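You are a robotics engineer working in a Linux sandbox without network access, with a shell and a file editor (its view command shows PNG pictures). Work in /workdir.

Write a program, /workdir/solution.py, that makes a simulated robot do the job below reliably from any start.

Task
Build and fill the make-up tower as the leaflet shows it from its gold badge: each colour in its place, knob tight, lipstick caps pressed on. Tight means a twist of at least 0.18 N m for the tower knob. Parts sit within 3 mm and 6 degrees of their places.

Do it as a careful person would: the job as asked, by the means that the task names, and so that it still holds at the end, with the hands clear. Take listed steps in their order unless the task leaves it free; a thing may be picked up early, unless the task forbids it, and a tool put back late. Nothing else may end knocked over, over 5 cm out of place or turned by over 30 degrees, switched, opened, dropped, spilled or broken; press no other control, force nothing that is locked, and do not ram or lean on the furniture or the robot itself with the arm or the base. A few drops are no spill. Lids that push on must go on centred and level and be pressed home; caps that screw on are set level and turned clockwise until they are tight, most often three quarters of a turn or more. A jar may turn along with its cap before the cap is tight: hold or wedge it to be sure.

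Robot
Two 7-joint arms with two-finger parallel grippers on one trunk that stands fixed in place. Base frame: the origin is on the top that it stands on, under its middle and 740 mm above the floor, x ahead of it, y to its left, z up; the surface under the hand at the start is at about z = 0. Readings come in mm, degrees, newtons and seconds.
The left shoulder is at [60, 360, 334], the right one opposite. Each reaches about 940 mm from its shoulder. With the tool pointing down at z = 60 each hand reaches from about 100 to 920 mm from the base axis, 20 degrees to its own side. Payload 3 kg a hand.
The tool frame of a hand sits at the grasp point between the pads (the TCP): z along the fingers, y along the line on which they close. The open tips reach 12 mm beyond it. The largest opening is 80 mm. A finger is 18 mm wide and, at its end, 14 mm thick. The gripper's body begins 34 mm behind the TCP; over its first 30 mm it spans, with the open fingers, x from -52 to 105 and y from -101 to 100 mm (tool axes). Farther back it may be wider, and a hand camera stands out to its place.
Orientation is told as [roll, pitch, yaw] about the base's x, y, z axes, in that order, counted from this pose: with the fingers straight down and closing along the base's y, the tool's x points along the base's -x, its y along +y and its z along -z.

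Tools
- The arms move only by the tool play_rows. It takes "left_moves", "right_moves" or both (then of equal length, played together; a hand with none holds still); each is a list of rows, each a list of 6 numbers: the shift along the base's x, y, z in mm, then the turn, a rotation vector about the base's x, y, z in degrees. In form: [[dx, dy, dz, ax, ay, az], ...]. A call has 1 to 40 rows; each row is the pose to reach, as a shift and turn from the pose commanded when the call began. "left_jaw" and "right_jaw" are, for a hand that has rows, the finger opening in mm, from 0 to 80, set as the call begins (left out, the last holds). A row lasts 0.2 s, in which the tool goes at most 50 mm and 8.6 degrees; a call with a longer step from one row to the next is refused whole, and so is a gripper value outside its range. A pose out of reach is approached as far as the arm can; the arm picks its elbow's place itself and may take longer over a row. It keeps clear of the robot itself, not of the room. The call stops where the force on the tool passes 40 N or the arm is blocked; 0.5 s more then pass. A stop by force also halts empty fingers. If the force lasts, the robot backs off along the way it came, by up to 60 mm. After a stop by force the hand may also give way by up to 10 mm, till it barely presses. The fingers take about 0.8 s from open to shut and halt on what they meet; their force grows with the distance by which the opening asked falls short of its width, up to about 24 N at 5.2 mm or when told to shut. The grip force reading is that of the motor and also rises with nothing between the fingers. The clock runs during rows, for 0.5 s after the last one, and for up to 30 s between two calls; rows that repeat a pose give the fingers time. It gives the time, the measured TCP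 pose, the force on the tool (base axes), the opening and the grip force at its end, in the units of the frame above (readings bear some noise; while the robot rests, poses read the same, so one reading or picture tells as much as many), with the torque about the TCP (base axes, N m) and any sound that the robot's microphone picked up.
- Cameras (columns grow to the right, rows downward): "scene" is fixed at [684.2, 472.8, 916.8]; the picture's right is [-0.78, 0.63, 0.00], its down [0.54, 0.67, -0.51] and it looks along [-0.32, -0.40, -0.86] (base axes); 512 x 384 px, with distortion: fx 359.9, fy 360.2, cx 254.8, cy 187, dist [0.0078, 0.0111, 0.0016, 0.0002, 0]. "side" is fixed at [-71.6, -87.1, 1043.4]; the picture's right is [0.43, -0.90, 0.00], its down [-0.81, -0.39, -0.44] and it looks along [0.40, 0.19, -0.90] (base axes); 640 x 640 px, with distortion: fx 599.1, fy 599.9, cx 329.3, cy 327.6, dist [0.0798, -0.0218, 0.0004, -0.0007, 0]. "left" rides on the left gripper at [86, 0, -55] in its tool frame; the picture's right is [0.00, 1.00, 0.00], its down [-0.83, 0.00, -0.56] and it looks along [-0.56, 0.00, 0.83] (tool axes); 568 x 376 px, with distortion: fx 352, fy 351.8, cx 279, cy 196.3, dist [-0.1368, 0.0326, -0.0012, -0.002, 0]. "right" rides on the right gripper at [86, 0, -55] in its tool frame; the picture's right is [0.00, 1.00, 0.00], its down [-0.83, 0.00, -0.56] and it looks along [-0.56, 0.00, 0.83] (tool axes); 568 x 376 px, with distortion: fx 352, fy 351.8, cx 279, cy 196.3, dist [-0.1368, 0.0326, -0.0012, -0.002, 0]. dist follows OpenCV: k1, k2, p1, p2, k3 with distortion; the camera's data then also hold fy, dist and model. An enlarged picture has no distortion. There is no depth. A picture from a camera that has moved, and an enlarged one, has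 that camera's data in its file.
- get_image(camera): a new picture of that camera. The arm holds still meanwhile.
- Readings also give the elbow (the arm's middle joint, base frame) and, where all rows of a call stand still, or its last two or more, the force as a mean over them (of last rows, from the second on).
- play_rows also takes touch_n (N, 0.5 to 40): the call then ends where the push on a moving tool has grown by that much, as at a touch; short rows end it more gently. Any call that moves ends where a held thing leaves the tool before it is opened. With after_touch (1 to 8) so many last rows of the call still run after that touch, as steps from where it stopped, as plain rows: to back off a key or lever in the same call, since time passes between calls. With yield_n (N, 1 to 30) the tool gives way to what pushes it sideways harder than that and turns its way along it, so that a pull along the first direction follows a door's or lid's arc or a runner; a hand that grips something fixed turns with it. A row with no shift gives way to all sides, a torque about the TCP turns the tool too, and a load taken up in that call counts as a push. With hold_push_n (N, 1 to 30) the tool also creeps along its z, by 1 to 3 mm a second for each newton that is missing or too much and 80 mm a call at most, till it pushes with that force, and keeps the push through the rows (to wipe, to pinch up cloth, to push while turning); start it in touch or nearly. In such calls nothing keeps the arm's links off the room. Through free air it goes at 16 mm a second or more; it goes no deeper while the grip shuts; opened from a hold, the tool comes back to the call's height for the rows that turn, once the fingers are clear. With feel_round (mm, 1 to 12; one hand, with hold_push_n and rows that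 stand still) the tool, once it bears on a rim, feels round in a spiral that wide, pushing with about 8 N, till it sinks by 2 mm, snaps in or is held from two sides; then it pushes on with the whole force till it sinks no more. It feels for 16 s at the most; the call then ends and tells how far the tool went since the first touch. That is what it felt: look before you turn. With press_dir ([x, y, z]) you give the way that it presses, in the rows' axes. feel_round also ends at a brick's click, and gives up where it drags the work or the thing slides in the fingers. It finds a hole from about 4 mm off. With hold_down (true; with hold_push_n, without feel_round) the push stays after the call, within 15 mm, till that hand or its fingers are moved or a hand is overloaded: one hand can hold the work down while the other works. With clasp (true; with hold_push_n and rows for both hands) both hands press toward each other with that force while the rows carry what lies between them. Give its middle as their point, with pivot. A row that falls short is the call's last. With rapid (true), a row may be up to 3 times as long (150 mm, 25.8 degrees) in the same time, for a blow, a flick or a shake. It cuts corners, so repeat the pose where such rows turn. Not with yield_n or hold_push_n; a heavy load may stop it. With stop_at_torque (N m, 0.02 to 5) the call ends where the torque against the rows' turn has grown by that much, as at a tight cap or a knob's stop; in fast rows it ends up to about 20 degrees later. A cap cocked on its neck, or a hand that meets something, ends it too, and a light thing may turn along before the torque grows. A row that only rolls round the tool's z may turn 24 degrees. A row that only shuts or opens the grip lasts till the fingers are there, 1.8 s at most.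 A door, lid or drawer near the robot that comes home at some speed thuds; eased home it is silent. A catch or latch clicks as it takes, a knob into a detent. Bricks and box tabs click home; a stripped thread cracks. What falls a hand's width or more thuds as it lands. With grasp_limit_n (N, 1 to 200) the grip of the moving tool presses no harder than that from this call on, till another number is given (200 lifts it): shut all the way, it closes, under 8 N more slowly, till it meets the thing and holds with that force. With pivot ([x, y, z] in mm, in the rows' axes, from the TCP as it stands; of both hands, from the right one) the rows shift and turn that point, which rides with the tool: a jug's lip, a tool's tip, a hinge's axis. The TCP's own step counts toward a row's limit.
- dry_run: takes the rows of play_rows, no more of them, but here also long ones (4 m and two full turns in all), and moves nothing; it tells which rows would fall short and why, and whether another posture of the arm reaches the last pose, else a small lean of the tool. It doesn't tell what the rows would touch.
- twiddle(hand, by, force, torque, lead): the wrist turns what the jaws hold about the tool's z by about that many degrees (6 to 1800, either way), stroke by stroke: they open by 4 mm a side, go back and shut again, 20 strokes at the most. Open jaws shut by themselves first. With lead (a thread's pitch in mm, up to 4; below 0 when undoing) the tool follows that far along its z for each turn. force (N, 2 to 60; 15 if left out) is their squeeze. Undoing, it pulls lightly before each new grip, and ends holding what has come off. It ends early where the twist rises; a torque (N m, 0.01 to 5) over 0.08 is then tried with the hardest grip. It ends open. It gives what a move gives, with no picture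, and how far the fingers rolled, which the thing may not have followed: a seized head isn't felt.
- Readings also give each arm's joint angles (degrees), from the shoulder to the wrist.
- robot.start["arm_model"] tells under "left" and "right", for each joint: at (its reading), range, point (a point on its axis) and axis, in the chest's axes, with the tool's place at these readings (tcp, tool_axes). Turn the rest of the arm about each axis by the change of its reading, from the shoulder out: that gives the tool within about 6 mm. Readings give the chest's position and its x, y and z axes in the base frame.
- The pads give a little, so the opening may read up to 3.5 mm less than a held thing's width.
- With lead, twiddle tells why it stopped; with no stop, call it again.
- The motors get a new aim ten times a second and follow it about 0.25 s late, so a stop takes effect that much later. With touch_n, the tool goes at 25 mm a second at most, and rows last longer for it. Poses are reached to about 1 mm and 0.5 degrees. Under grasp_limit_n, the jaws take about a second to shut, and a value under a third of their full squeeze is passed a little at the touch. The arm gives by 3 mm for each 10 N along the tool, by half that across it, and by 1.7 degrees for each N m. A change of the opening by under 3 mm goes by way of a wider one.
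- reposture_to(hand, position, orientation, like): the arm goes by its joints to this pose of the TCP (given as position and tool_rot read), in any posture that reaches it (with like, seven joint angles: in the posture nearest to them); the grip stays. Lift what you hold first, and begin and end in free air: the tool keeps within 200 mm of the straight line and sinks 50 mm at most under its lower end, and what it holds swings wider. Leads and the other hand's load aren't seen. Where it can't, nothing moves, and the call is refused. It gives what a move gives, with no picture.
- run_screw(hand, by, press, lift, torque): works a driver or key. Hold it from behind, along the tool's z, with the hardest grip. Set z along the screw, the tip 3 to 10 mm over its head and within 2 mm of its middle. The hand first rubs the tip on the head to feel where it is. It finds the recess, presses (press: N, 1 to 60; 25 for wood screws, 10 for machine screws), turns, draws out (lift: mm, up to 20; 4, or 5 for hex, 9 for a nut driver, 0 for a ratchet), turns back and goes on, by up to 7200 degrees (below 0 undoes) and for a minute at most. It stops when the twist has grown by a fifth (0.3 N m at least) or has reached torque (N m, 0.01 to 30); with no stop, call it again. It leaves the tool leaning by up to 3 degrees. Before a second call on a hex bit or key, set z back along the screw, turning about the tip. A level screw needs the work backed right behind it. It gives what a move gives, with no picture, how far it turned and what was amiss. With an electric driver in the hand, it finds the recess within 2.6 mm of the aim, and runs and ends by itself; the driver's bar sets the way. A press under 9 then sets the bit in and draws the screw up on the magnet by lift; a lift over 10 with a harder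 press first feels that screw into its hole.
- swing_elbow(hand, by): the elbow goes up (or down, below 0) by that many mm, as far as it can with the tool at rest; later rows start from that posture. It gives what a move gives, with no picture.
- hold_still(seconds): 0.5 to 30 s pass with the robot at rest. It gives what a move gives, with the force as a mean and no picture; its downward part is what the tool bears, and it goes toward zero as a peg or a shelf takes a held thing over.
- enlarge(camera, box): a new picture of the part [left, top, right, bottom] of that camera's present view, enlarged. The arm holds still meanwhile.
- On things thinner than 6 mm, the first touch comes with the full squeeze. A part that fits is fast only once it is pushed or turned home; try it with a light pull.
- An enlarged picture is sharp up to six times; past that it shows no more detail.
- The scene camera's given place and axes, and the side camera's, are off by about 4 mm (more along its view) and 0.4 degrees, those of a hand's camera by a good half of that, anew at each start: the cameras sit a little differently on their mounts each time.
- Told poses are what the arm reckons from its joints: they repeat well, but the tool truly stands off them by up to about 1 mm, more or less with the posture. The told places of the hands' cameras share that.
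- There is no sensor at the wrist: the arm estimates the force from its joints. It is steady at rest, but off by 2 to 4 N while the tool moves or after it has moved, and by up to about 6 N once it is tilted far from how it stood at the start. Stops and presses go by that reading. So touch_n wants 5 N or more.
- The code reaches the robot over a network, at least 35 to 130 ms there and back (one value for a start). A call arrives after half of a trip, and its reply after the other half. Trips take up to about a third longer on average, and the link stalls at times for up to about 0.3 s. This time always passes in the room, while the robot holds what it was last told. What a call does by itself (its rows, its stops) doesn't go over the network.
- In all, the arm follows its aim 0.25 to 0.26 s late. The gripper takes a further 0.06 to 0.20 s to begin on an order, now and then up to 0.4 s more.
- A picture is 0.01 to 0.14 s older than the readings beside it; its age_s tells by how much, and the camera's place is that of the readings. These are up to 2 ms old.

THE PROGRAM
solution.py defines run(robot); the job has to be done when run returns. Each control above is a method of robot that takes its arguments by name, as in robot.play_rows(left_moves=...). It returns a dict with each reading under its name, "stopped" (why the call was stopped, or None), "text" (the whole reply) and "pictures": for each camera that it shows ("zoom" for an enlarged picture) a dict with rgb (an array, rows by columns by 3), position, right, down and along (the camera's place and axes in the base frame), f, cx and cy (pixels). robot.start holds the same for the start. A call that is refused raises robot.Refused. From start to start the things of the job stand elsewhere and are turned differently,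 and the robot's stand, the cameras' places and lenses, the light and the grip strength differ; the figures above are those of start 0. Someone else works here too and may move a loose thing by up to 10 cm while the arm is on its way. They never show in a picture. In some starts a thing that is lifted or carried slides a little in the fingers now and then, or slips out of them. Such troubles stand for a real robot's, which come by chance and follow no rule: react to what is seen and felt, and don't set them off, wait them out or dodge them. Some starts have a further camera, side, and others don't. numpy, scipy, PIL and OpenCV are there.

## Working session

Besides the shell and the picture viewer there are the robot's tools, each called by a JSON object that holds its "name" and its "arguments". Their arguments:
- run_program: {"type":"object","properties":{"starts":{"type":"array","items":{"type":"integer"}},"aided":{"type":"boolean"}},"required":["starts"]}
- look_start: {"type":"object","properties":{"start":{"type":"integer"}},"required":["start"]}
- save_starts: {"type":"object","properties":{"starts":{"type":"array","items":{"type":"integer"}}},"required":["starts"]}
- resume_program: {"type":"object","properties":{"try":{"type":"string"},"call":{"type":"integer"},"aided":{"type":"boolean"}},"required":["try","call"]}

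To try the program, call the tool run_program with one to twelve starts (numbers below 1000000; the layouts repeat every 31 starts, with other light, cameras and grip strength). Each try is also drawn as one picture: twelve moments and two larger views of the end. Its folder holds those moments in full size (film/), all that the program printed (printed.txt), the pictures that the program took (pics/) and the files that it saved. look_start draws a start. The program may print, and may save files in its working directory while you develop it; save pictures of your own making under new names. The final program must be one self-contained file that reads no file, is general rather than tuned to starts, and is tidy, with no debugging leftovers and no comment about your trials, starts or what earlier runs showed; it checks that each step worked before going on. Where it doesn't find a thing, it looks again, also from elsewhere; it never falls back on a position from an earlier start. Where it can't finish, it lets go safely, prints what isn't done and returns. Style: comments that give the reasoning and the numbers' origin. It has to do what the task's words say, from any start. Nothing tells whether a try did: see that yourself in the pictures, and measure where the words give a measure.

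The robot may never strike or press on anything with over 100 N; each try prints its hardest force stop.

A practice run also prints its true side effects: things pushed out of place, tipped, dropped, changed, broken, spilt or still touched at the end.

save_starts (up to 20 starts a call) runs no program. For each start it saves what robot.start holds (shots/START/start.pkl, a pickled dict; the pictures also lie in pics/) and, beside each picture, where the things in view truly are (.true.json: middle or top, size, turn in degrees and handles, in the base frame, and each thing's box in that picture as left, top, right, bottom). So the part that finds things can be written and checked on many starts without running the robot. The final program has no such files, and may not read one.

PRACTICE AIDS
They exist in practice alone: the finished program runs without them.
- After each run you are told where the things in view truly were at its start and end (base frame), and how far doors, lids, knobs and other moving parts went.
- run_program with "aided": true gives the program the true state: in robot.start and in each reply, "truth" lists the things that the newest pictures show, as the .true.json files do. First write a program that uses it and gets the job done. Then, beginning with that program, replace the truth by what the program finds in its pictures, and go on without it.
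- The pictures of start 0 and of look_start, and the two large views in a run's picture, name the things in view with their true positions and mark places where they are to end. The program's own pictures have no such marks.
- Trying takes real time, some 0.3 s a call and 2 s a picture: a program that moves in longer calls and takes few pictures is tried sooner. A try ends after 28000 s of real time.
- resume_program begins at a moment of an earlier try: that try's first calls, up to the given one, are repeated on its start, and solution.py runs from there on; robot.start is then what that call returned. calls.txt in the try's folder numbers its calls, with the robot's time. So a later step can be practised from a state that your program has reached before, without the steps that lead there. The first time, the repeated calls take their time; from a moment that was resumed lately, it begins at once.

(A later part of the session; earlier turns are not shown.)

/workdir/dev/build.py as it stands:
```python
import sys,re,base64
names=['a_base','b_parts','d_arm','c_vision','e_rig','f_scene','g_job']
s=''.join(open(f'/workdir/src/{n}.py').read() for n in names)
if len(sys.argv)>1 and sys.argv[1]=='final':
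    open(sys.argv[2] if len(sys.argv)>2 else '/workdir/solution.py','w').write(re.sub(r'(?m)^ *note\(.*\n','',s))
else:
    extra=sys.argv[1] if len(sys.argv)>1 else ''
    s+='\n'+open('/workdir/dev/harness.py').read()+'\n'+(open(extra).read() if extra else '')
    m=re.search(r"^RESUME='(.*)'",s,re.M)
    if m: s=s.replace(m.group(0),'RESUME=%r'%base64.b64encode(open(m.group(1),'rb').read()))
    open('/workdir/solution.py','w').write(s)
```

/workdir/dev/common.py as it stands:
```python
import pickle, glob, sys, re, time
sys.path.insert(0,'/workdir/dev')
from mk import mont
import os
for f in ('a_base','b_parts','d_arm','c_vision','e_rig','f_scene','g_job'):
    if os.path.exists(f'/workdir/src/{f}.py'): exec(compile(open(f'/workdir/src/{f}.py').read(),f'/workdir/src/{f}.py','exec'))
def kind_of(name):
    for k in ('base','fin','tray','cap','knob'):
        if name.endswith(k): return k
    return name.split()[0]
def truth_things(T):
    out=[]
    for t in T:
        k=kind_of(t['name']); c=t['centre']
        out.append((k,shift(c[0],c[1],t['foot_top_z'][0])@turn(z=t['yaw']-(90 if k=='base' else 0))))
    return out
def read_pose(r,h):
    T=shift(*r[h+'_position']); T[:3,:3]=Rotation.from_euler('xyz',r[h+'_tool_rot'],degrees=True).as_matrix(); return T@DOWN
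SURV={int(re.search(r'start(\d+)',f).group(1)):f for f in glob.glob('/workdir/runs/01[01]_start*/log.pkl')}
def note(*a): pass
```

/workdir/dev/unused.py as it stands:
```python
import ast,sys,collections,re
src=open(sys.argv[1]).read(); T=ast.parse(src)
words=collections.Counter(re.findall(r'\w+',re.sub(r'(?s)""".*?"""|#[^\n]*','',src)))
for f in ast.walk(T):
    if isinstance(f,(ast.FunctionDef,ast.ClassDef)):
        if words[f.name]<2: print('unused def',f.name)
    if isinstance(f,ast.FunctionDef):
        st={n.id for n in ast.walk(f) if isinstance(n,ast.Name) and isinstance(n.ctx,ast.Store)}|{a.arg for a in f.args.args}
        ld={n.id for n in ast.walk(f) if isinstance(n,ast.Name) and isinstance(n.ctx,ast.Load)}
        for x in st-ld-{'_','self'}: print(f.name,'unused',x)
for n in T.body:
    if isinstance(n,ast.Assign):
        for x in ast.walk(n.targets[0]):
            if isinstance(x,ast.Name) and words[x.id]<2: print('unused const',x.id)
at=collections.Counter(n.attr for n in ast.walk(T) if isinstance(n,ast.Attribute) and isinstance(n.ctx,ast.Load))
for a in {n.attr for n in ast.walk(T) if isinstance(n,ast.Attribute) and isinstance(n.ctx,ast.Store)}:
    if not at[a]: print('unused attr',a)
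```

```bash
cd /workdir; sed -n 268,298p src/g_job.py; echo ------; cat src/f_scene.py
```

```text
        else:
            raise Trouble("there is no room to put it down")
        pose = pose @ visit.place
        self.go(hand, shift(z=HOVER) @ pose @ visit.grip, [pose @ visit.grip])
        hand.line(shift(z=30) @ pose @ visit.grip)
        hand.line(shift(z=-3) @ pose @ visit.grip, step=3, touch_n=TOUCH)
        note("aside", difference(pose @ visit.grip, hand.pose))
        hand.jaws(0, grasp_limit_n=2)  # in a light grip it settles on the table before it is on its own
        thing = self.release(hand)
        thing.pose, thing.tries = pose, 0

    def better_place(self, lift):
        """The shift that brings the tower nearest to the middle, when it is carried at this height; or None."""
        start, others = self.base.pose[:3, 3] + 10 * UP, self.whole(self.base)[1]
        shifts = disc(160, 10) if lift == SKIM else disc(700, 20)
        ways = start + shifts[:, None] * np.linspace(0, 1, 15)[:, None]
        # The rim should keep 25 from all things that it doesn't pass over, or as much as it has now.
        room = clearance(ways[:, :, None], np.zeros(1), [solid for solid in others if top(solid) > lift], 112)
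        free, spots = room.min(1) >= room[0, 0] - 1, ways[:, -1]
        if lift > SKIM:
            free &= clearance(spots[:, None], np.zeros(1), others, 112) > 100
            free &= (np.abs(spots[:, :2] - MIDDLE) < (140, 350)).all(1)
        costs = np.linalg.norm(spots[:, :2] - MIDDLE, axis=1).clip(60) + np.linalg.norm(shifts, axis=1) / 3
        return shifts[free][costs[free].argmin()] if free.any() else None

    def move_tower(self, serves, lift):
        """Takes the tower by its post to a better place and turns it, if `serves` then finds a plan."""
        base, start, options = self.base, self.base.pose, []
        if (way := self.better_place(lift)) is None:
            return False
        for angle in (0, 45, -45, 90, -90, 135, -135):
------


# ---------------------------------------------------------------- keeping track of the things

class Thing:
    """Something on the table, in a hand, or on another thing: in the fin rack or in the tower."""

    def __init__(self, kind, pose, on=None):
        self.kind, self.pose, self.shape, self.on = kind, pose, SHAPES[kind], on
        self.seated, self.tries = False, 0  # the tries to seat it count from when it last stood on the table

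    def solids(self):
        return placed(self.pose, self.shape)

    def root(self):
        return self.on.root() if self.on else self


# What to look for, plain things first: each hides its part of the pictures from the later ones.
# `period` is the turn after which it looks the same; `least` lies between the matches of the thing
# itself and those of its look-alikes.
Sought = namedtuple("Sought", "count paint period least")
SOUGHT = {"tray": Sought(1, "white", 90, 0.25), "fin rack": Sought(1, "fin", 180, 0.25),
          "wooden rack": Sought(1, "wood", 180, 0.6), **{colour: Sought(1, colour, 0, 0.4) for colour in POTS[1:]},
          **{colour: Sought(1, colour, 0, 0.12) for colour in LIPSTICKS[::-1]},
          "knob": Sought(1, "gold", 0, 0.3), "cap": Sought(4, "gold", 0, 0.35), "black": Sought(1, "black", 0, 0.5),
          "fin": Sought(4, "fin", 180, 0.25), "base": Sought(1, "white", 90, 0.2)}
LIKELY, GOOD, SURE = 0.3, 0.44, 0.55  # in close pictures a fallen thing matches by 0.47 or more, a look-alike by less
GROOVES = [shift(0, 34 * k, 4) for k in (-1.5, -0.5, 0.5, 1.5)]
FULL_RACK = SHAPES["fin rack"] + [solid for groove in GROOVES for solid in placed(groove, SHAPES["fin"])]
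# Camera position, yaw and lean for the left hand; with their mirror images they cover the table.
VIEWS = [((240, 420, 450), 0, 40), ((440, 350, 480), 0, 34), ((400, 30, 480), 0, 24),
         ((230, 110, 450), 0, 38), ((250, 170, 430), -10, 62)]
OTHER_VIEWS = [((420, 520, 430), 30, 30), ((480, 200, 430), 0, 10), ((330, 60, 400), -40, 34),
               ((200, 130, 380), 30, 55), ((260, 560, 400), -20, 40)]


def rests(kind):
    """Sets of poses in which a thing may rest on the table: standing, and after a fall."""
    return [[turn(z=yaw) for yaw in range(0, SOUGHT[kind].period or 1, 4)], *FALLEN.get(kind, [])]


def wall(side, width):
    """A wall may stand 125 beyond the table's end; 35 of that are kept spare."""
    return box((-2000, 2000), (side * (width + 90), side * 2000), (0, 2000))


class Scene:
    """The two hands and all that is known to be round them."""

    def __init__(self, robot):
        self.hands = [Hand(robot, name) for name in HANDS]
        self.things, self.base, self.setbacks = [], None, (Trouble, robot.Refused)
        self.walls = [wall(side, NARROWEST) for side in (-1, 1)]
        self.refused, self.blocked = [], []  # hands and poses that didn't work out, or where something was in the way
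        self.doubted = []  # things that weren't where they were thought to be

    def all(self, kind):
        return [thing for thing in self.things if thing.kind == kind]

    def others(self, *skipped):
        """The solids that stand on the table."""
        skipped = [*skipped, *[hand.load for hand in self.hands]]
        return [*POST, *[solid for hand in self.hands for solid in hand.arm.foot],
                *[solid for thing in self.things if thing not in skipped for solid in thing.solids()]]

    def other(self, hand):
        return self.hands[hand is self.hands[0]]

    # ------------------------------------------------------------ moving through free air

    def gaps(self, tools, opening, skipped):
        """How near the gripper comes to anything at each tool pose, up to 12."""
        balls = hand_balls(opening)
        centres = balls[:, :3] @ tools[..., :3, :3].swapaxes(-1, -2) + tools[..., None, :3, 3]
        return clearance(centres, balls[:, 3], [TABLE, *self.walls, *self.others(skipped)], 12)

    def costs(self, hand, tools, ways, opening, skipped=None):
        """For each tool pose, how awkward it is to come down to it along its way; inf if it can't be done."""
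        costs = np.full(len(tools), np.inf)
        stations = np.repeat(tools[:, None], 7, 1)
        stations[..., :3, 3] += np.array([0, 10, 22, 36, 55, HOVER, HOVER])[:, None] * ways[:, None]
        stations[:, -1, 2, 3] = np.maximum(stations[:, -1, 2, 3], TRAVEL)
        gaps, balls = self.gaps(stations, opening, skipped).min(1), hand_balls(opening)
        free = (gaps > 0.5) & (np.linalg.norm(tools[:, :2, 3] - hand.arm.shoulder[:2], axis=1) < 900)
        for other, tool in self.refused + self.blocked:
            free &= (other is not hand) | (np.abs(tools - tool)[:, :3].max(1) > [0.1, 0.1, 0.1, 8]).any(1)
        if free.any():
            poses = stations[free][:, [0, -2, -1]].reshape(-1, 4, 4)
            joints, reached = hand.arm.solve(poses, hand.arm.seeds(poses), 25)
            centres, radii = hand.arm.balls(joints, balls[balls[:, 3] > 20])
            tall = POST[-1:] + [solid for leaflet in self.all("leaflet") for solid in leaflet.solids()]
            low = [TABLE, *[solid for thing in self.things if thing is not hand.load for solid in thing.solids()]]
            room = np.min([clearance(centres[:, FOREARM:], radii[FOREARM:], self.other(hand).resting, 70) - 20,
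                           clearance(centres[:, FOREARM:], radii[FOREARM:], tall, 50),
                           clearance(centres[:, FOREARM:HAND], radii[FOREARM:HAND], low, 50) - 3,
                           clearance(centres[:, UPPER_ARM:], radii[UPPER_ARM:], self.walls, 70) - 10], 0)
            slack = np.where(reached & (room > 10), hand.arm.slack(joints), -np.inf).reshape(-1, 3).min(1)
            rolled = np.ptp(joints[:, 6].reshape(-1, 3), axis=1) > 90
            swung = np.abs(joints[:, 2]).reshape(-1, 3).max(1)  # the robot may swing its elbow the other way
            costs[free] = (10 / gaps[free] + np.maximum(20 - slack, 0) / 8 + np.where(rolled, np.inf, swung / 20)
                           + np.maximum(40 - room.reshape(-1, 3).min(1), 0) / 15)
        return costs

    def route(self, hand, goal):
        """Rows up, across and down to the goal, if there is a way."""
        arm, ends = hand.arm, np.array([raised(hand.aim), raised(goal)])
        # Detours lead through the open space before the shoulder, or up and away from the post at either end.
        poses = np.array([*ends, tool_pose((380, 280 * hand.side, 380), 0),
                          *[shift(x, 100 * hand.side, 150) @ pose for pose in ends for x in (0, 80)]])
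        (start, end, home, *aside), reached = arm.solve(poses, arm.seeds(poses))
        start[6] += 360 * round((hand.joints[6] - start[6]) / 360)
        vias = [[]] + [[np.r_[q, (start[6] + end[6]) * share / 2 + home[6] * (1 - share)]]
                       for q in (home[:6], (start + end + home)[:6] / 3) for share in (1, 0.5)]
        vias += [[np.r_[home[:6], start[6]], np.r_[home[:6], end[6]]], *np.array(aside)[reached[3:], None]]
        tall = POST + self.other(hand).bulk(self.other(hand).joints)
        solids, balls = self.others() + tall, hand_balls(80)
        step = 28 if hand.load else 45  # what slips out at speed flies far
        up, down, best = paced([hand.aim, ends[0]], step), paced([ends[1], goal], step), (-np.inf, [])
        for via in vias * int(reached[1]):
            # The tool goes as if the joints turned evenly, which keeps them in range.
            knots = [start, *via, end]
            joints = np.vstack([np.linspace(a, b, 40) for a, b in zip(knots, knots[1:])])
            across = paced([ends[0], *map(raised, arm.tool(joints[1:-1])), ends[1]], step)
            centres, radii = arm.balls(arm.track(hand.joints, up + across)[len(up) - 1:], balls)
            gaps = np.min([clearance(centres[:, HAND:], radii[HAND:], solids),
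                           clearance(centres[:, FOREARM + 1:HAND], radii[FOREARM + 1:HAND], tall),
                           clearance(centres[:, UPPER_ARM:], radii[UPPER_ARM:], self.walls) + 10], 0)
            # The ends may be close to something; the way between them should be no closer.
            spare = gaps.min() - min(25, gaps[0] - 2, gaps[-1] - 2)
            if spare > best[0] and gaps.min() > min(3, gaps[0] - 3):
                best = spare, up + across + down
            if best[0] >= 0:
                break
        return best[1]

    def way_to(self, hand, goal, then=()):
        """The rows to the goal, once the robot has agreed to them and to the further poses."""
        self.park(self.other(hand))
        if not hand.load and hand.twisted() > 75:
            self.park(hand)
        for first in (True, False):
            rows = self.route(hand, goal)
            if rows and hand.can_follow([*rows, *then]):
                return rows
            # It may still get there from its resting posture. With a load, that long way is the last resort.
            if not first or hand.load and rows or not self.park(hand):
                self.refused.append((hand, [goal, *then][-1]))
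                raise OutOfReach(f"the {hand.name} hand has no way there")

    def go(self, hand, goal, then=()):
        rows = self.way_to(hand, goal, then)
        hand.trail = [pose for pose in rows[::-1] if pose[2, 3] > TRAVEL - 1]
        stopped = hand.play(rows, None if hand.load else 80)
        if stopped or not hand.is_at(goal, 6):
            self.blocked.append((hand, [goal, *then][-1]))
            raise Trouble(f"the {hand.name} hand didn't arrive ({stopped})")

    def park(self, hand):
        """Brings a hand to its resting pose and posture, and tells whether it had to move."""
        if hand.is_at(hand.rest, 10) and hand.twisted() < 20:
            return False
        for retrace in (True, False):
            # Where the elbow would swing out to a wall, the hand only gets clear, and goes on joint by joint.
            if rows := self.route(hand, hand.rest) or self.route(hand, hand.clear):
                hand.play(rows)
                break
            # Out of a corner it gets by the way that it came.
            hand.play(paced([hand.aim, raised(hand.aim), *hand.trail]) if retrace else
                      paced([hand.aim, raised(hand.aim, 320)]))
        hand.trail = []
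        if not hand.is_at(hand.rest, 10) or hand.twisted() >= 20:
            hand.untwist()
        return True

    # ------------------------------------------------------------ looking

    def overview(self, hand, views):
        views = np.array([camera_at((x, y * hand.side, z), yaw * hand.side, lean) for (x, y, z), yaw, lean in views])
        pictures = []
        for view in views[np.isfinite(self.costs(hand, views, np.zeros((len(views), 3)), 80))]:
            with suppress(OutOfReach):
                self.go(hand, view)
                pictures.append(hand.look())
        return pictures

    def views_round(self, pose, height, suits=lambda eye: True):
        """Yields pictures of a place from ever new sides, for as long as they are asked for."""
        scales, yaws = np.array(list(itertools.product((1, 1.5), range(0, 360, 30)))).T
        views = np.array([shift(*pose[:2, 3]) @ turn(z=yaw) @ camera_at((-190 * scale, 0, height * scale), 0, 0)
                          for scale, yaw in zip(scales, yaws)])
        costs = np.array([self.costs(hand, views, np.zeros((len(views), 3)), 80) for hand in self.hands])
        costs[(costs > 4) | [not suits((view @ CAMERA)[:3, 3]) for view in views]] = np.inf
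        costs += 6 * scales + [[9 * bool(hand.load)] for hand in self.hands]
        while np.isfinite(costs).any():
            h, k = np.unravel_index(costs.argmin(), costs.shape)
            costs[h, k] = np.inf
            with suppress(OutOfReach):
                self.go(self.hands[h], views[k])
                angles = np.abs((yaws - yaws[k] + 180) % 360 - 180)
                costs += np.where(angles > 0, np.maximum(90 - angles, 0) / 15, np.inf)
                costs[1 - h] += 1
                yield self.hands[h].look()

    def ever_wider(self, pose):
        """Yields sets of pictures: round the place, if one is given, and then of the whole table."""
        if pose is not None:
            yield list(itertools.islice(self.views_round(pose, 320), 3))
        for views in (VIEWS, OTHER_VIEWS):
            yield [picture for hand in self.hands for picture in self.overview(hand, views)]

    def survey(self):
        """Finds the leaflet and the walls, which are in the arms' way, then the base and all loose things."""
        pictures = []
        for views in (VIEWS, OTHER_VIEWS):
            for hand in self.hands:
                new = self.overview(hand, views)
                if views is VIEWS:
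                    hand.calibrate(new)
                pictures += new
            overview = Overview(pictures)
            leaflet = overview.leaflet()
            self.things = [] if leaflet is None else [Thing("leaflet", leaflet)]
            self.walls = [wall(side, overview.width(side)) for side in (-1, 1)]
            # Another wall stands 180 behind the leaflet's foot.
            self.walls += [box((thing.pose[0, 3] + 145, 2000), (-2000, 2000), (0, 2000)) for thing in self.things]
            found = overview.find(SHAPES["base"][:2], "white", [np.eye(4)], self.others(), 3)
            note("base", leaflet, found)
            if self.things and found and found[0][0] > SOUGHT["base"].least:
                self.base = Thing("base", found[0][1])
                self.things.append(self.base)
                self.find_standing(pictures)
                return pictures
        raise Trouble("the base wasn't found" if self.things else "the leaflet wasn't found")

    def outfit(self, thing):
        """The shape of a thing with its fins or lipsticks, whose colours give sure edges, and all other solids."""
        parts = [thing] + [part for part in self.things if part.on is thing and part.kind in ("fin", *LIPSTICKS)]
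        return [solid for part in parts for solid in placed(inverse(thing.pose), part.solids())], self.others(*parts)

    def whole(self, root):
        """The shape of a thing with all that is on it, and all other solids."""
        parts = [thing for thing in self.things if thing.root() is root]
        return [solid for part in parts for solid in placed(inverse(root.pose), part.solids())], self.others(*parts)

    def find_badge(self, earlier):
        """Turns the base's frame to the badge, which is outside the rim in line with a slot. Tells if it was seen."""
        base, pose, pictures, found = self.base, self.base.pose, [], None
        shape, others = self.whole(base)
        patch = np.array([turn(z=angle)[:3, 0] * 88 + [0, 0, z] for angle in range(-7, 8, 2) for z in (8, 12, 16)])
        for picture in self.views_round(base.pose, 225):
            pictures.append(picture)
            if len(pictures) < 2:
                continue
            pose = fit(pictures, base.shape[:2], base.pose, others, reaches=(8, 4, 2))[0]
            pose = settle(pictures[-3:], shape, [pose @ turn(z=yaw) for yaw in range(-45, 45, 3)], 2, others, 2)
            gold = [[], [], [], []]
            for k, view in itertools.product(range(4), [*earlier, *pictures]):
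                points = carried(pose @ turn(z=90 * k), patch)
                shown = view.shows(points, others + placed(pose, shape))
                if unit(view.camera[:3, 3] - points[0]) @ (pose @ turn(z=90 * k))[:3, 0] > 0.2 and shown.mean() > 0.4:
                    gold[k].append(likeness(view.at(view.pixels(points[shown])[None]), "gold").mean())
            # The badge shows as 0.6 or more and the bare rim as next to nothing. A side that no picture
            # shows counts as between them, so that it is taken in the end if the other three are bare.
            scores = [max(side, default=0.3) for side in gold]
            note("badge", pose, scores, match(pictures, shape, pose, others))
            second, best = sorted(scores)[-2:]
            found = pose @ turn(z=90 * np.argmax(scores)) if best > second + 0.2 else None
            if found is not None and best > 0.5:
                break
        self.move(base, pose if found is None else found)
        return found is not None

    def candidates(self, overview, kind, rests):
        """Scores and poses of the likeliest places of one more such thing, the best first."""
        shape, paint = FULL_RACK if kind == "fin rack" else SHAPES[kind], SOUGHT[kind].paint
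        tries = 10 if paint in ("gold", "black") else 4  # these have many look-alikes
        found = [item for poses in rests for item in overview.find(shape, paint, poses, self.others(), tries)]
        return sorted(found, key=lambda item: -item[0])

    def is_new(self, kind, pose):
        known = [solid for thing in self.all(kind) for solid in thing.solids()]
        return clearance(carried(pose, [[0, 0, 18]]), np.zeros(1), known) > 5

    def find_standing(self, pictures):
        """Adds all the things that these pictures show standing on the table."""
        overview = Overview(pictures)
        for kind, sought in SOUGHT.items():
            found = self.candidates(overview, kind, rests(kind)[:1]) if len(self.all(kind)) < sought.count else []
            note(kind, found[:sought.count + 2])
            for score, pose in found:
                if score > sought.least and len(self.all(kind)) < sought.count and self.is_new(kind, pose):
                    self.things.append(Thing(kind, pose))
                    if kind == "fin rack":
                        self.things += [Thing("fin", pose @ groove, self.things[-1]) for groove in GROOVES]

    def examine(self, thing):
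        """How well two close looks from different sides bear out a thing on the table. They also tell how it rests."""
        pictures, others = list(itertools.islice(self.views_round(thing.pose, 225), 2)), self.others(thing)
        spot = shift(*carried(thing.pose, [0, 0, height_of(thing.kind) / 2])[:2])
        found = [settle(pictures, thing.shape, [spot @ pose for pose in poses], 14, others, 2)
                 for poses in rests(thing.kind)]
        scores = [match(pictures, thing.shape, pose, others, SOUGHT[thing.kind].paint) or 0 for pose in found]
        note("examine", thing.kind, thing.pose, len(pictures), found, scores)
        thing.pose = found[np.argmax(scores)]
        return max(scores)

    def doubt(self, kind, pose):
        """What is taken off the score of a find at a place where the same has been a mistake before."""
        return 0.15 * sum(thing.kind == kind and alike(thing.pose, pose) for thing in self.doubted)

    def on_table(self, kind, pictures, tried):
        """Yields scores and things: whatever might be one more of this kind gets a close look, if it hasn't had one."""
        found = sorted(self.candidates(Overview(pictures), kind, rests(kind)),
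                       key=lambda item: self.doubt(kind, item[1]) - item[0])
        note(kind, found[:4])
        for score, pose in found[:4]:
            if score > 0.7 * SOUGHT[kind].least and all(apart(pose, other) > 25 for other in tried):
                tried.append(pose)
                if (score := self.examine(thing := Thing(kind, pose))) > LIKELY and self.is_new(kind, thing.pose):
                    yield score, thing
                else:
                    self.doubted.append(Thing(kind, pose))

    def in_tower(self, kind):
        """Yields score and thing if one has fallen into the tower. It is sought at its seats and by its colour."""
        shape, others, paint = SHAPES[kind], self.others(), SOUGHT[kind].paint
        pictures = list(itertools.islice(self.views_round(self.base.pose, 260), 3))
        middle = shift(z=height_of(kind) / 2)
        places = [anchor.pose @ seat.offset @ middle for seat in STEPS for anchor in self.all(seat.anchor)
                  if seat.kind == kind and self.is_new(kind, anchor.pose @ seat.offset)]
        points = carried(self.base.pose, np.vstack([disc(80, 4) + [0, 0, z] for z in range(24, 130, 4)]))
        points = points[clearance(points[:, None], np.zeros(1), others, 10) > 4]
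        votes = sum(picture.strange(points, paint, others) for picture in pictures)
        places.append(shift(*points[np.argmax(votes)]) @ turn(z=heading(self.base.pose)))
        found = [tumble(pictures, shape, place, middle, others) for place in places]
        scores = [(match(pictures, shape, pose, others, paint) or 0)
                  * (min(pose[2, 3], (pose @ middle @ middle)[2, 3]) > FLOOR - 3) for pose in found]
        note("in tower", kind, [inverse(self.base.pose) @ p for p in places], votes.max(), found, scores)
        if max(scores) > LIKELY:
            yield max(scores), Thing(kind, found[np.argmax(scores)], self.base)

    def look_for(self, kind, near=None):
        """Looks till one more thing of this kind is known: near a place, in the tower, and all over the table."""
        tried, best, found = [], -np.inf, None
        for number, pictures in enumerate(self.ever_wider(near)):
            for score, thing in itertools.chain(self.on_table(kind, pictures, tried),
                                                self.in_tower(kind) if number == 0 else ()):
                if (score := score - self.doubt(kind, thing.pose)) > best:
                    best, found = score, thing
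                if best > SURE:
                    break
            if best > GOOD:
                break
        if not found:
            raise Trouble(f"the {NAMES.get(kind, kind)} wasn't found")
        self.things.append(found)
        if kind == "cap":
            self.find_mouth(found)

    def find_mouth(self, cap):
        """Turns a cap's pose end for end, if need be. Its closed end shades smoothly, its mouth is streaked."""
        def facing(eye):
            return unit(eye - carried(cap.pose, [0, 0, 18.5])) @ cap.pose[:3, 2]

        patch = disc(7, 1)
        smooth = np.array([patch[:, 0] ** a * patch[:, 1] ** b for a in range(3) for b in range(3 - a)]).T
        for picture in self.views_round(cap.pose, 225, lambda eye: abs(facing(eye)) > 0.5):
            cap.pose, score = self.locate(cap, [picture], 6)
            closed = facing(picture.camera[:3, 3]) > 0
            points = carried(cap.pose, patch + [0, 0, 37 * closed])
            if score > SOUGHT["cap"].least and picture.shows(points, self.others(cap)).all():
                shades = np.log(picture.at(picture.pixels(points)[None])[0].mean(-1) + 0.03)
                streaks = np.std(shades - smooth @ np.linalg.lstsq(smooth, shades, rcond=None)[0])
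                note("mouth", cap.pose, closed, streaks)
                if closed == (streaks > 0.08):  # the closed end gives up to 0.04, the mouth 0.2 and more
                    cap.pose = cap.pose @ on_its_head(37)[0]
                return

    def follow(self, root, pictures):
        """Finds the tower or the fin rack, with all that is on it, up to 100 mm from its place. Tells if it did."""
        (shape, others), pose = self.whole(root), root.pose
        # What shows of it changes on the way, hence the steps.
        for radius, step, yaws in ((115, 5, range(-40, 41, 10)), (30, 3, range(-45, 46, 5))):
            pose = search(pictures, shape, [pose @ turn(z=yaw) for yaw in yaws], disc(radius, step), others, step)
        pose = settle(pictures, shape, [pose], 6, others)
        score = match(pictures, shape, pose, others) or 0
        note("again", root.kind, difference(root.pose, pose), score)
        if score > SOUGHT[root.kind].least:
            self.move(root, pose)
        return score > SOUGHT[root.kind].least

    def find_again(self, lost):
        """Finds a thing that isn't where it was, by itself or with what it is on."""
        root = lost.root()
        if root.kind in ("base", "fin rack"):
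            before = root.pose
            for pictures in self.ever_wider(root.pose):
                if self.follow(root, pictures := nearest(pictures, root.pose, 3)) or root is not self.base:
                    break
            else:
                raise Trouble("the tower wasn't found again")
            if root is self.base and np.abs(difference(before, root.pose)).max() > 5:
                self.find_badge(pictures)  # its four sides are alike
            sought = SOUGHT[lost.kind]
            score = match(pictures, lost.shape, lost.pose, self.others(lost), sought.paint) or 0
            note("still there", lost.kind, score)
            if lost is root or any(thing.on is lost for thing in self.things) or score > sought.least:
                return
        self.things.remove(lost)
        self.doubted.append(lost)
        self.look_for(lost.kind, lost.pose)

    def locate(self, thing, pictures, radius, rise=0.6, whole=False):
        """The thing's pose near the known one, and how well the newest picture shows it there."""
        shape, others = self.whole(thing) if whole else self.outfit(thing)
        yaws = (0, -5, 5, -10, 10) if radius > 5 and (SOUGHT[thing.kind].period or lies(thing.pose)) else (0,)
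        poses = [nudged(thing.pose, np.r_[np.zeros(5), yaw]) for yaw in yaws]
        in_groove = thing.on in self.all("fin rack")  # where a fin may lean by up to 10 degrees
        if in_groove and radius > 5:
            poses = [upright(pose) @ turn(x=lean) for pose in poses for lean in (0, -4, 4, -8, 8)]
        # The arm's own error in height, up to 1 mm, would shift what it sees aslant; so the height is fitted too.
        pose = settle(pictures, shape, poses, radius, others, 1.5, (10, 10, rise, 3 * in_groove, 0, 5))
        score = match(pictures[-1:], shape, pose, others, thing.kind != "fin rack" and SOUGHT[thing.kind].paint) or 0
        note("locate" if rise < 1 else "sits", thing.kind, difference(thing.pose, pose), score)
        pose[2, 3] = thing.pose[2, 3]
        return pose, score

    def confirm(self, thing, pictures, radius):
        """Brings the pose of a thing, or of the tower that it is part of, up to date."""
        in_tower = thing is self.base or thing.seated
        if in_tower and radius > 5:  # a white part by itself may also match when it is turned
            self.move(self.base, self.locate(self.base, pictures, radius, whole=True)[0])
        pose, score = self.locate(thing, pictures, 1 if in_tower else radius)
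        self.move(thing, pose)
        # From straight above a thing matches less well, but there are no look-alikes to tell it from any more.
        least = min(SOUGHT[thing.kind].least * (1 if radius > 5 else 0.6), 0.3)
        if in_tower:
            # Even in the hand's shade the tower matches by 0.19, and at a wrong place by 0.11 at the most.
            shape, others = self.whole(self.base)
            score, least = match(pictures[-1:], shape, self.base.pose, others) or 0, 0.14
            note("tower", score)
        if score < least:
            raise Lost(thing)

    def move(self, thing, pose):
        """What is loose on another thing moves by itself; all else with what it is on, and what is on it."""
        change, loose = pose @ inverse(thing.pose), thing.on and not thing.seated
        for part in [thing] if loose else [part for part in self.things if part.root() is thing.root()]:
            part.pose = change @ part.pose
```

```bash
cd /workdir; cat src/e_rig.py; ls runs | tail -30
```

```text
# ---------------------------------------------------------------- driving a hand

TRAVEL = 210.0  # the TCP's height on the way: a fin hangs 43 below it, and the full tower is 147 high
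HOVER = 80.0  # this far over a thing the hand camera has it in the middle of its picture
EMPTY = 1.2  # a smaller opening holds nothing: a fin, the thinnest thing, reads 2.4
TABLE = box((-2000, 2000), (-2000, 2000), (-50, 0))


def raised(pose, height=TRAVEL):
    return shift(z=max(0, height - pose[2, 3])) @ pose


def paced(poses, step=45.0, angle=7.5):
    """Rows at an even pace along a string of poses. A row may go 50 mm and turn 8.6 degrees."""
    changes = np.array([difference(a, b) for a, b in zip(poses, poses[1:])])
    lengths = np.maximum(np.linalg.norm(changes[:, :3], axis=1) / step, np.linalg.norm(changes[:, 3:], axis=1) / angle)
    ends = np.cumsum(lengths + 1e-9)
    marks = np.linspace(0, ends[-1], int(ends[-1]) + 2)[1:]
    legs = np.minimum(np.searchsorted(ends, marks), len(ends) - 1)
    return [nudged(poses[k + 1], changes[k] * (mark - ends[k]) / (lengths[k] + 1e-9)) for k, mark in zip(legs, marks)]


def spaced(start, end, step):
    """Even steps from one number to another, both included."""
    return np.linspace(start, end, int(np.ceil(abs(end - start) / step)) + 1)


class Hand:
    """One arm with its gripper, its camera and what it holds."""

    def __init__(self, robot, name):
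        chest = shift(*robot.start["chest position"])
        chest[:3, :3] = np.array(robot.start["chest axes"]).T
        self.robot, self.name, self.arm = robot, name, Arm(robot.start["arm_model"][name], chest)
        self.side = 1 if name == "left" else -1
        self.mount = np.eye(4)  # how the camera sits off its told place
        self.greys, self.offsets = [], []
        self.load = self.held = None  # the thing in the fingers, and its pose in the tool frame
        # High up before its own shoulder, a hand is out of the other one's way.
        self.rest = tool_pose((360, 410 * self.side, 560), 0)
        self.resting = self.bulk(self.arm.posture(self.rest))
        self.clear = tool_pose((400, 120 * self.side, 440), 0)  # far from the walls, the post and the table
        self.trail = []  # the way back from where it went last
        self.aim, self.readings = np.eye(4), 0
        self.read(robot.start)

    def read(self, reply):
        """Takes in the readings. The arm repeats more finely than they tell, so its aim follows their mean."""
        self.pose = shift(*reply[self.name + "_position"])
        self.pose[:3, :3] = Rotation.from_euler("xyz", reply[self.name + "_tool_rot"], degrees=True).as_matrix()
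        self.pose = self.pose @ DOWN
        self.joints = np.array(reply[self.name + "_joint angles"], float)
        self.width = reply[self.name + "_width"]
        self.force, self.torque = (np.array(reply[self.name + key]) for key in ("_force", "_ft_torque"))
        off = difference(self.aim, self.pose)
        lost = reply["stopped"] or np.linalg.norm(off[:3]) > 2.5 or np.linalg.norm(off[3:]) > 1.5
        self.readings = 1 if lost else min(self.readings + 1, 6)
        self.aim = nudged(self.aim, off / self.readings)
        if self.load and self.width < EMPTY:
            dropped, self.load = self.load, None
            dropped.pose = self.pose @ self.held
            note("DROPPED", dropped.kind, dropped.pose, reply["stopped"], reply.get("heard"))
            raise Lost(dropped)
        if self.load:
            self.load.pose = self.pose @ self.held

    def rows(self, poses):
        """Past half a turn a rotation vector flips over, but the robot wants it carried on."""
        rows = np.array([difference(self.aim, pose) for pose in poses])
        for before, spin in zip(rows[:, 3:], rows[1:, 3:]):
            spin[:] = min(spin, spin - 360 * unit(spin), key=lambda same: np.linalg.norm(same - before))
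        return rows

    def play(self, poses, jaw=None, **options):
        """Goes through the poses and tells why it stopped, if it did."""
        if jaw is not None:
            options[self.name + "_jaw"] = float(jaw)
        while poses:
            # A call has 40 rows at most, and its rotation vectors have to stay under half a turn.
            turns = np.array([np.linalg.norm(difference(self.aim, pose)[3:]) for pose in poses[:40]])
            count = np.argmax(np.r_[turns, 180] > 160)
            reply = self.robot.play_rows(**{self.name + "_moves": self.rows(poses[:count]).tolist()}, **options)
            self.aim, poses = poses[count - 1], poses[count:]
            self.read(reply)
            if reply["stopped"]:
                return reply["stopped"]
            poses = poses and paced([self.aim, poses[0]], 48, 8.2) + poses[1:]
            options.pop(self.name + "_jaw", None)
        return None

    def press(self, poses, **options):
        """Like play, against something that the arm gives way to: its aim stays where it was sent."""
        stopped = self.play(poses, **options)
        self.aim = self.aim if stopped else poses[-1]
        return stopped

    def line(self, *goals, step=45.0, **options):
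        """Straight from goal to goal."""
        legs = zip([self.aim, *goals], goals)
        return self.play([pose for leg in legs for pose in paced(leg, step)], **options)

    def jaws(self, opening, **options):
        self.play([self.aim], opening, **options)

    def can_follow(self, poses):
        """Whether the robot itself finds all of these poses in reach."""
        rows = self.rows(poses)[::-max(3, len(poses) // 39 + 1)][::-1]
        return "fall short" not in self.robot.dry_run(**{self.name + "_moves": rows.tolist()})["text"]

    def is_at(self, pose, margin):
        return np.abs(difference(self.pose, pose)).max() < margin

    def twisted(self):
        """How far the joints have wandered from the elbow-up posture, which they do over many moves."""
        return np.abs(self.joints - self.arm.posture(self.pose))[:6].max()

    def untwist(self):
        """Goes to the resting pose joint by joint."""
        with suppress(self.robot.Refused):
            reply = self.robot.reposture_to(hand=self.name, position=self.rest[:3, 3].tolist(), orientation=[0, 0, 0],
                                            like=self.arm.posture(self.rest).tolist())
            note("UNTWIST", self.name, self.joints, reply[self.name + "_joint angles"], reply["stopped"])
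            self.aim = self.rest
            self.read(reply)

    def steady_torque(self):
        """The mean of a few readings at rest; a single one is off by about 0.05 N m."""
        torques = []
        for _ in range(4):
            self.read(self.robot.hold_still(seconds=0.5))
            torques.append(self.torque)
        note("torques", np.array(torques)[:, 2])
        return np.mean(torques, 0)

    def bulk(self, joints):
        """The arm as solids, for the other one to keep off."""
        centres, radii = self.arm.balls(joints[None], beads((0, 0, -30), (0, 0, -200), 3, 105))
        return [cylinder(r, z - r, z + r, None, x, y) for (x, y, z), r in zip(centres[0], radii)] + self.arm.foot

    def look(self):
        """A new picture. The colour cast belongs to the camera, the brightness to each picture."""
        data = self.robot.get_image(camera=self.name)["pictures"][self.name]
        grey = table_grey(data["rgb"])
        self.greys.append(grey / grey.mean())
        # The cast is taken from the first pictures, which show mostly table.
        grey = np.median(self.greys[:5], 0) * grey.mean()
        # The camera's told place is steadier than the readings, but stands off them by a fixed shift.
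        tool = camera_pose(data) @ inverse(CAMERA)
        self.offsets.append(self.pose[:3, 3] - tool[:3, 3])
        self.pose = shift(*np.mean(self.offsets, 0)) @ tool
        if self.load:
            self.load.pose = self.pose @ self.held
        half = self.width / 2
        fingers = [solid for side in (-1, 1)
                   for solid in (box((-10.5, 10.5), (side * (half - 1.5), side * (half + 15)), (-7, 11)),
                                 box((-12, 12), (side * (half + 2), side * (half + 28)), (-40, -5)))]
        riders = placed(self.pose, fingers) + (self.load.solids() if self.load else [])
        return Picture(data, grey, self.pose @ CAMERA @ self.mount, riders)

    def calibrate(self, pictures):
        """Finds the camera's true place on its mount from the open fingers, and corrects the pictures.

        The black pads show two sure edges: the tip, and the seam to the white finger. Their places
        are means over many pictures. The unpainted boxes keep all other edges out of the fit.
        """
        pads, fingers = [], []
        for side in (-1, 1):
            inner, groove, seam, outer = side * (self.width / 2 + np.array([0, 3.5, 9.4, 14]))
            pads.append(box((0, 9), (groove, seam), (-3, 9.3), "pad"))
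            fingers += [box((0, 9), (seam, outer), (-3, 9.3), "white"), box((-9, 9.1), (inner, groove), (-3, 9.4)),
                        box((-9, 9.1), (inner, outer), (-9, -3))]
        changes = []
        for picture in pictures:
            tool, bare = picture.camera @ inverse(CAMERA), picture.without(len(picture.riders))
            mount = fit([bare], pads, tool, placed(tool, fingers), (0,) * 6, reaches=(7, 4, 2, 1, 0.7),
                        camera_spread=(2, 2, 3, 0.1, 0.1, 0.15))[1]
            changes.append(difference(np.eye(4), mount))
        self.mount = nudged(np.eye(4), np.median(changes, 0))
        for picture in pictures:
            picture.camera = picture.camera @ self.mount


def camera_at(position, yaw, lean):
    """The tool pose that has the hand camera at this position."""
    return tool_pose(position, yaw, lean) @ shift(*-CAMERA[:3, 3])
033_start74
033_start81
034_start102
034_start103
034_start104
034_start106
034_start107
034_start108
034_start109
034_start110
034_start94
034_start95
034_start96
034_start99
035_start111
035_start114
035_start116
035_start117
035_start119
035_start120
035_start121
035_start124
035_start128
035_start131
035_start144
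035_start149
036_start116
037_start116
037_start124
037_start131
```

```bash
cd /workdir; export OMP_NUM_THREADS=1; python3 dev/build.py final /tmp/final_chk.py; awk 'length>120' /tmp/final_chk.py | head; wc -l /tmp/final_chk.py; python3 dev/unused.py; python3 dev/build.py; (time python3 dev/mock.py '[3,23]' blind) 2>&1 | tail -20
```

```text
2031 /tmp/final_chk.py
3 ok calls 544 sim 669 cpu 114 ['188 repost', '251 repost', '432 repost']
23 ok calls 542 sim 685 cpu 75 ['138 dry left [323. 309. 210.] [ 52. -74. -69. 172. -53.  67. 120.]', '233 repost', '415 repost']

real	3m10.386s
user	2m58.602s
sys	0m0.737sTraceback (most recent call last):
  File "/workdir/dev/unused.py", line 2, in <module>
    src=open(sys.argv[1]).read(); T=ast.parse(src)
             ~~~~~~~~^^^
IndexError: list index out of range
```

```bash
cd /workdir; diff <(cat /tmp/src_034/*.py) <(cat src/*.py)
```

```text
291c291
<     """The middle one of the colours without much hue, which is the table's."""
---
>     """The table's colour. Whatever the camera's cast, it is the least warm of the large surfaces."""
293c293,294
<     plain = np.abs(tint(sample)) < 0.22
---
>     hues = tint(sample)
>     plain = np.abs(hues - np.percentile(hues.real, 25) - 1j * np.median(hues.imag)) < 0.22
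657,669c658,668
<         """How far it is clear to that side: to a straight step from the table to a wall, or as far as is seen."""
<         levels = np.dstack([self.blend(lambda colours: np.log(colours[..., k] + 0.03), 0) for k in range(3)])
<         levels = np.ma.masked_invalid(levels[np.abs(MAP[:, 0, 0] - 330) < 230, ::side])
<         steps, ys = levels[:, 4:] - levels[:, :-4], side * MAP[0, ::side, 1][2:-2]
<         seen = (steps[..., 0].count(0) > 0.4 * len(steps)) & (ys > NARROWEST - 20)
<         # The table's ends give steps of 0.15 and more, shadows and the pictures' seams 0.09 at the most.
<         sizes = np.linalg.norm(np.ma.median(steps, 0).filled(0), axis=1) * seen
<         edge = np.argmax(sizes > max(0.12, 0.7 * sizes.max()))
<         beyond = np.ma.median(levels[:, edge + 5:edge + 15].reshape(-1, 3), 0).filled(0)
<         note("width", side, ys[edge], sizes.max(), ys[seen].max(), abs(tint(np.exp(beyond))))
<         if sizes.max() > 0.12 and abs(tint(np.exp(beyond))) < 0.23:  # the floor, being wood, has a stronger hue
<             return ys[edge] + CELL
<         return ys[seen].max(initial=NARROWEST)
---
>         """How far it is clear to that side: to the table's end if a wall shows beyond it, or as far as is seen."""
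>         warmth = self.blend(lambda colours: tint(colours).real, 0)[np.abs(MAP[:, 0, 0] - 330) < 230, ::side]
>         ys = side * MAP[0, ::side, 1]
>         seen = (np.isfinite(warmth).mean(0) > 0.4) & (ys > NARROWEST - 20)
>         ys, warmth = ys[seen], np.nanmedian(warmth[:, seen], 0)
>         # Shadows leave a hue as it is: 0.01 at most for the table, 0.07 to 0.17 for a wall, 0.29 or more for the floor.
>         beyond = warmth > 0.04
>         note("width", side, ys[beyond][:1], warmth[beyond][:12:3], ys.max(initial=NARROWEST))
>         if beyond.any() and np.median(warmth[beyond][:12]) < 0.23:
>             return ys[beyond][0]
>         return ys.max(initial=NARROWEST)
1570a1570
>         margins = (14, 8, 5) if thing.root() is self.base else (14, 8)  # by so much the fingers open wider than it is
1575c1575
<             for margin, slanted in ((14, False), (14, True), (8, False), (8, True)) if picking else ((4, False),):
---
>             for margin, slanted in itertools.product(margins, (False, True)) if picking else ((4, False),):
1803c1803,1805
<         self.move(base, shift(z=-lift) @ hand.aim @ inverse(held_by))
---
>         # However it may have slid in the fingers, it comes to stand level on the table.
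>         pose = upright(hand.aim @ inverse(held_by))
>         self.move(base, shift(z=-pose[2, 3]) @ pose)
1886a1889,1900
>     def check_fallen_in(self, thing, anchor, offset):
>         """A thing that has slipped out of the fingers into its own seat is checked like one that was put there."""
>         place, grips = anchor.pose @ offset, HANDLING[thing.kind].grips[0]
>         visits = [visit for hand in self.hands for visit in self.visits(hand, thing, place, grips, False) if visit]
>         if visit := min(visits, key=lambda visit: visit.cost, default=None):
>             self.go(visit.hand, shift(z=HOVER) @ place @ visit.place @ visit.grip, [place @ visit.place @ visit.grip])
>             visit.hand.jaws(0, grasp_limit_n=200)
>             thing.pose, thing.on, thing.seated = anchor.pose @ offset, anchor, True
>         note("FALLEN IN", thing.kind)
>         thing.tries += 1
>         return thing.seated and self.check(visit.hand, thing, SLIDE)
> 
1890,1892c1904,1910
<         if any(thing.seated and apart(thing.pose, anchor.pose @ seat.offset) < 5 for thing in self.all(seat.kind)):
<             return True
<         hand = next((hand for hand in self.hands if hand.load), None) or self.fetch(seat)
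---
>         handling, hand = HANDLING[seat.kind], next((hand for hand in self.hands if hand.load), None)
>         for thing in self.all(seat.kind):
>             errors = np.abs([difference(anchor.pose @ seat.offset, pose) for pose in thing.pose @ handling.places])
>             if (errors < (4, 4, handling.inside, 10, 10, 10)).all(1).any():
>                 if thing.seated or not (hand or thing.tries):
>                     return thing.seated or self.check_fallen_in(thing, anchor, seat.offset)
>         hand = hand or self.fetch(seat)
```

```bash
cd /workdir; python3 dev/unused.py /tmp/final_chk.py; python3 dev/build.py; rm -rf /tmp/src_038; cp -r src /tmp/src_038
```

```text
unused def run
unused attr thing
```

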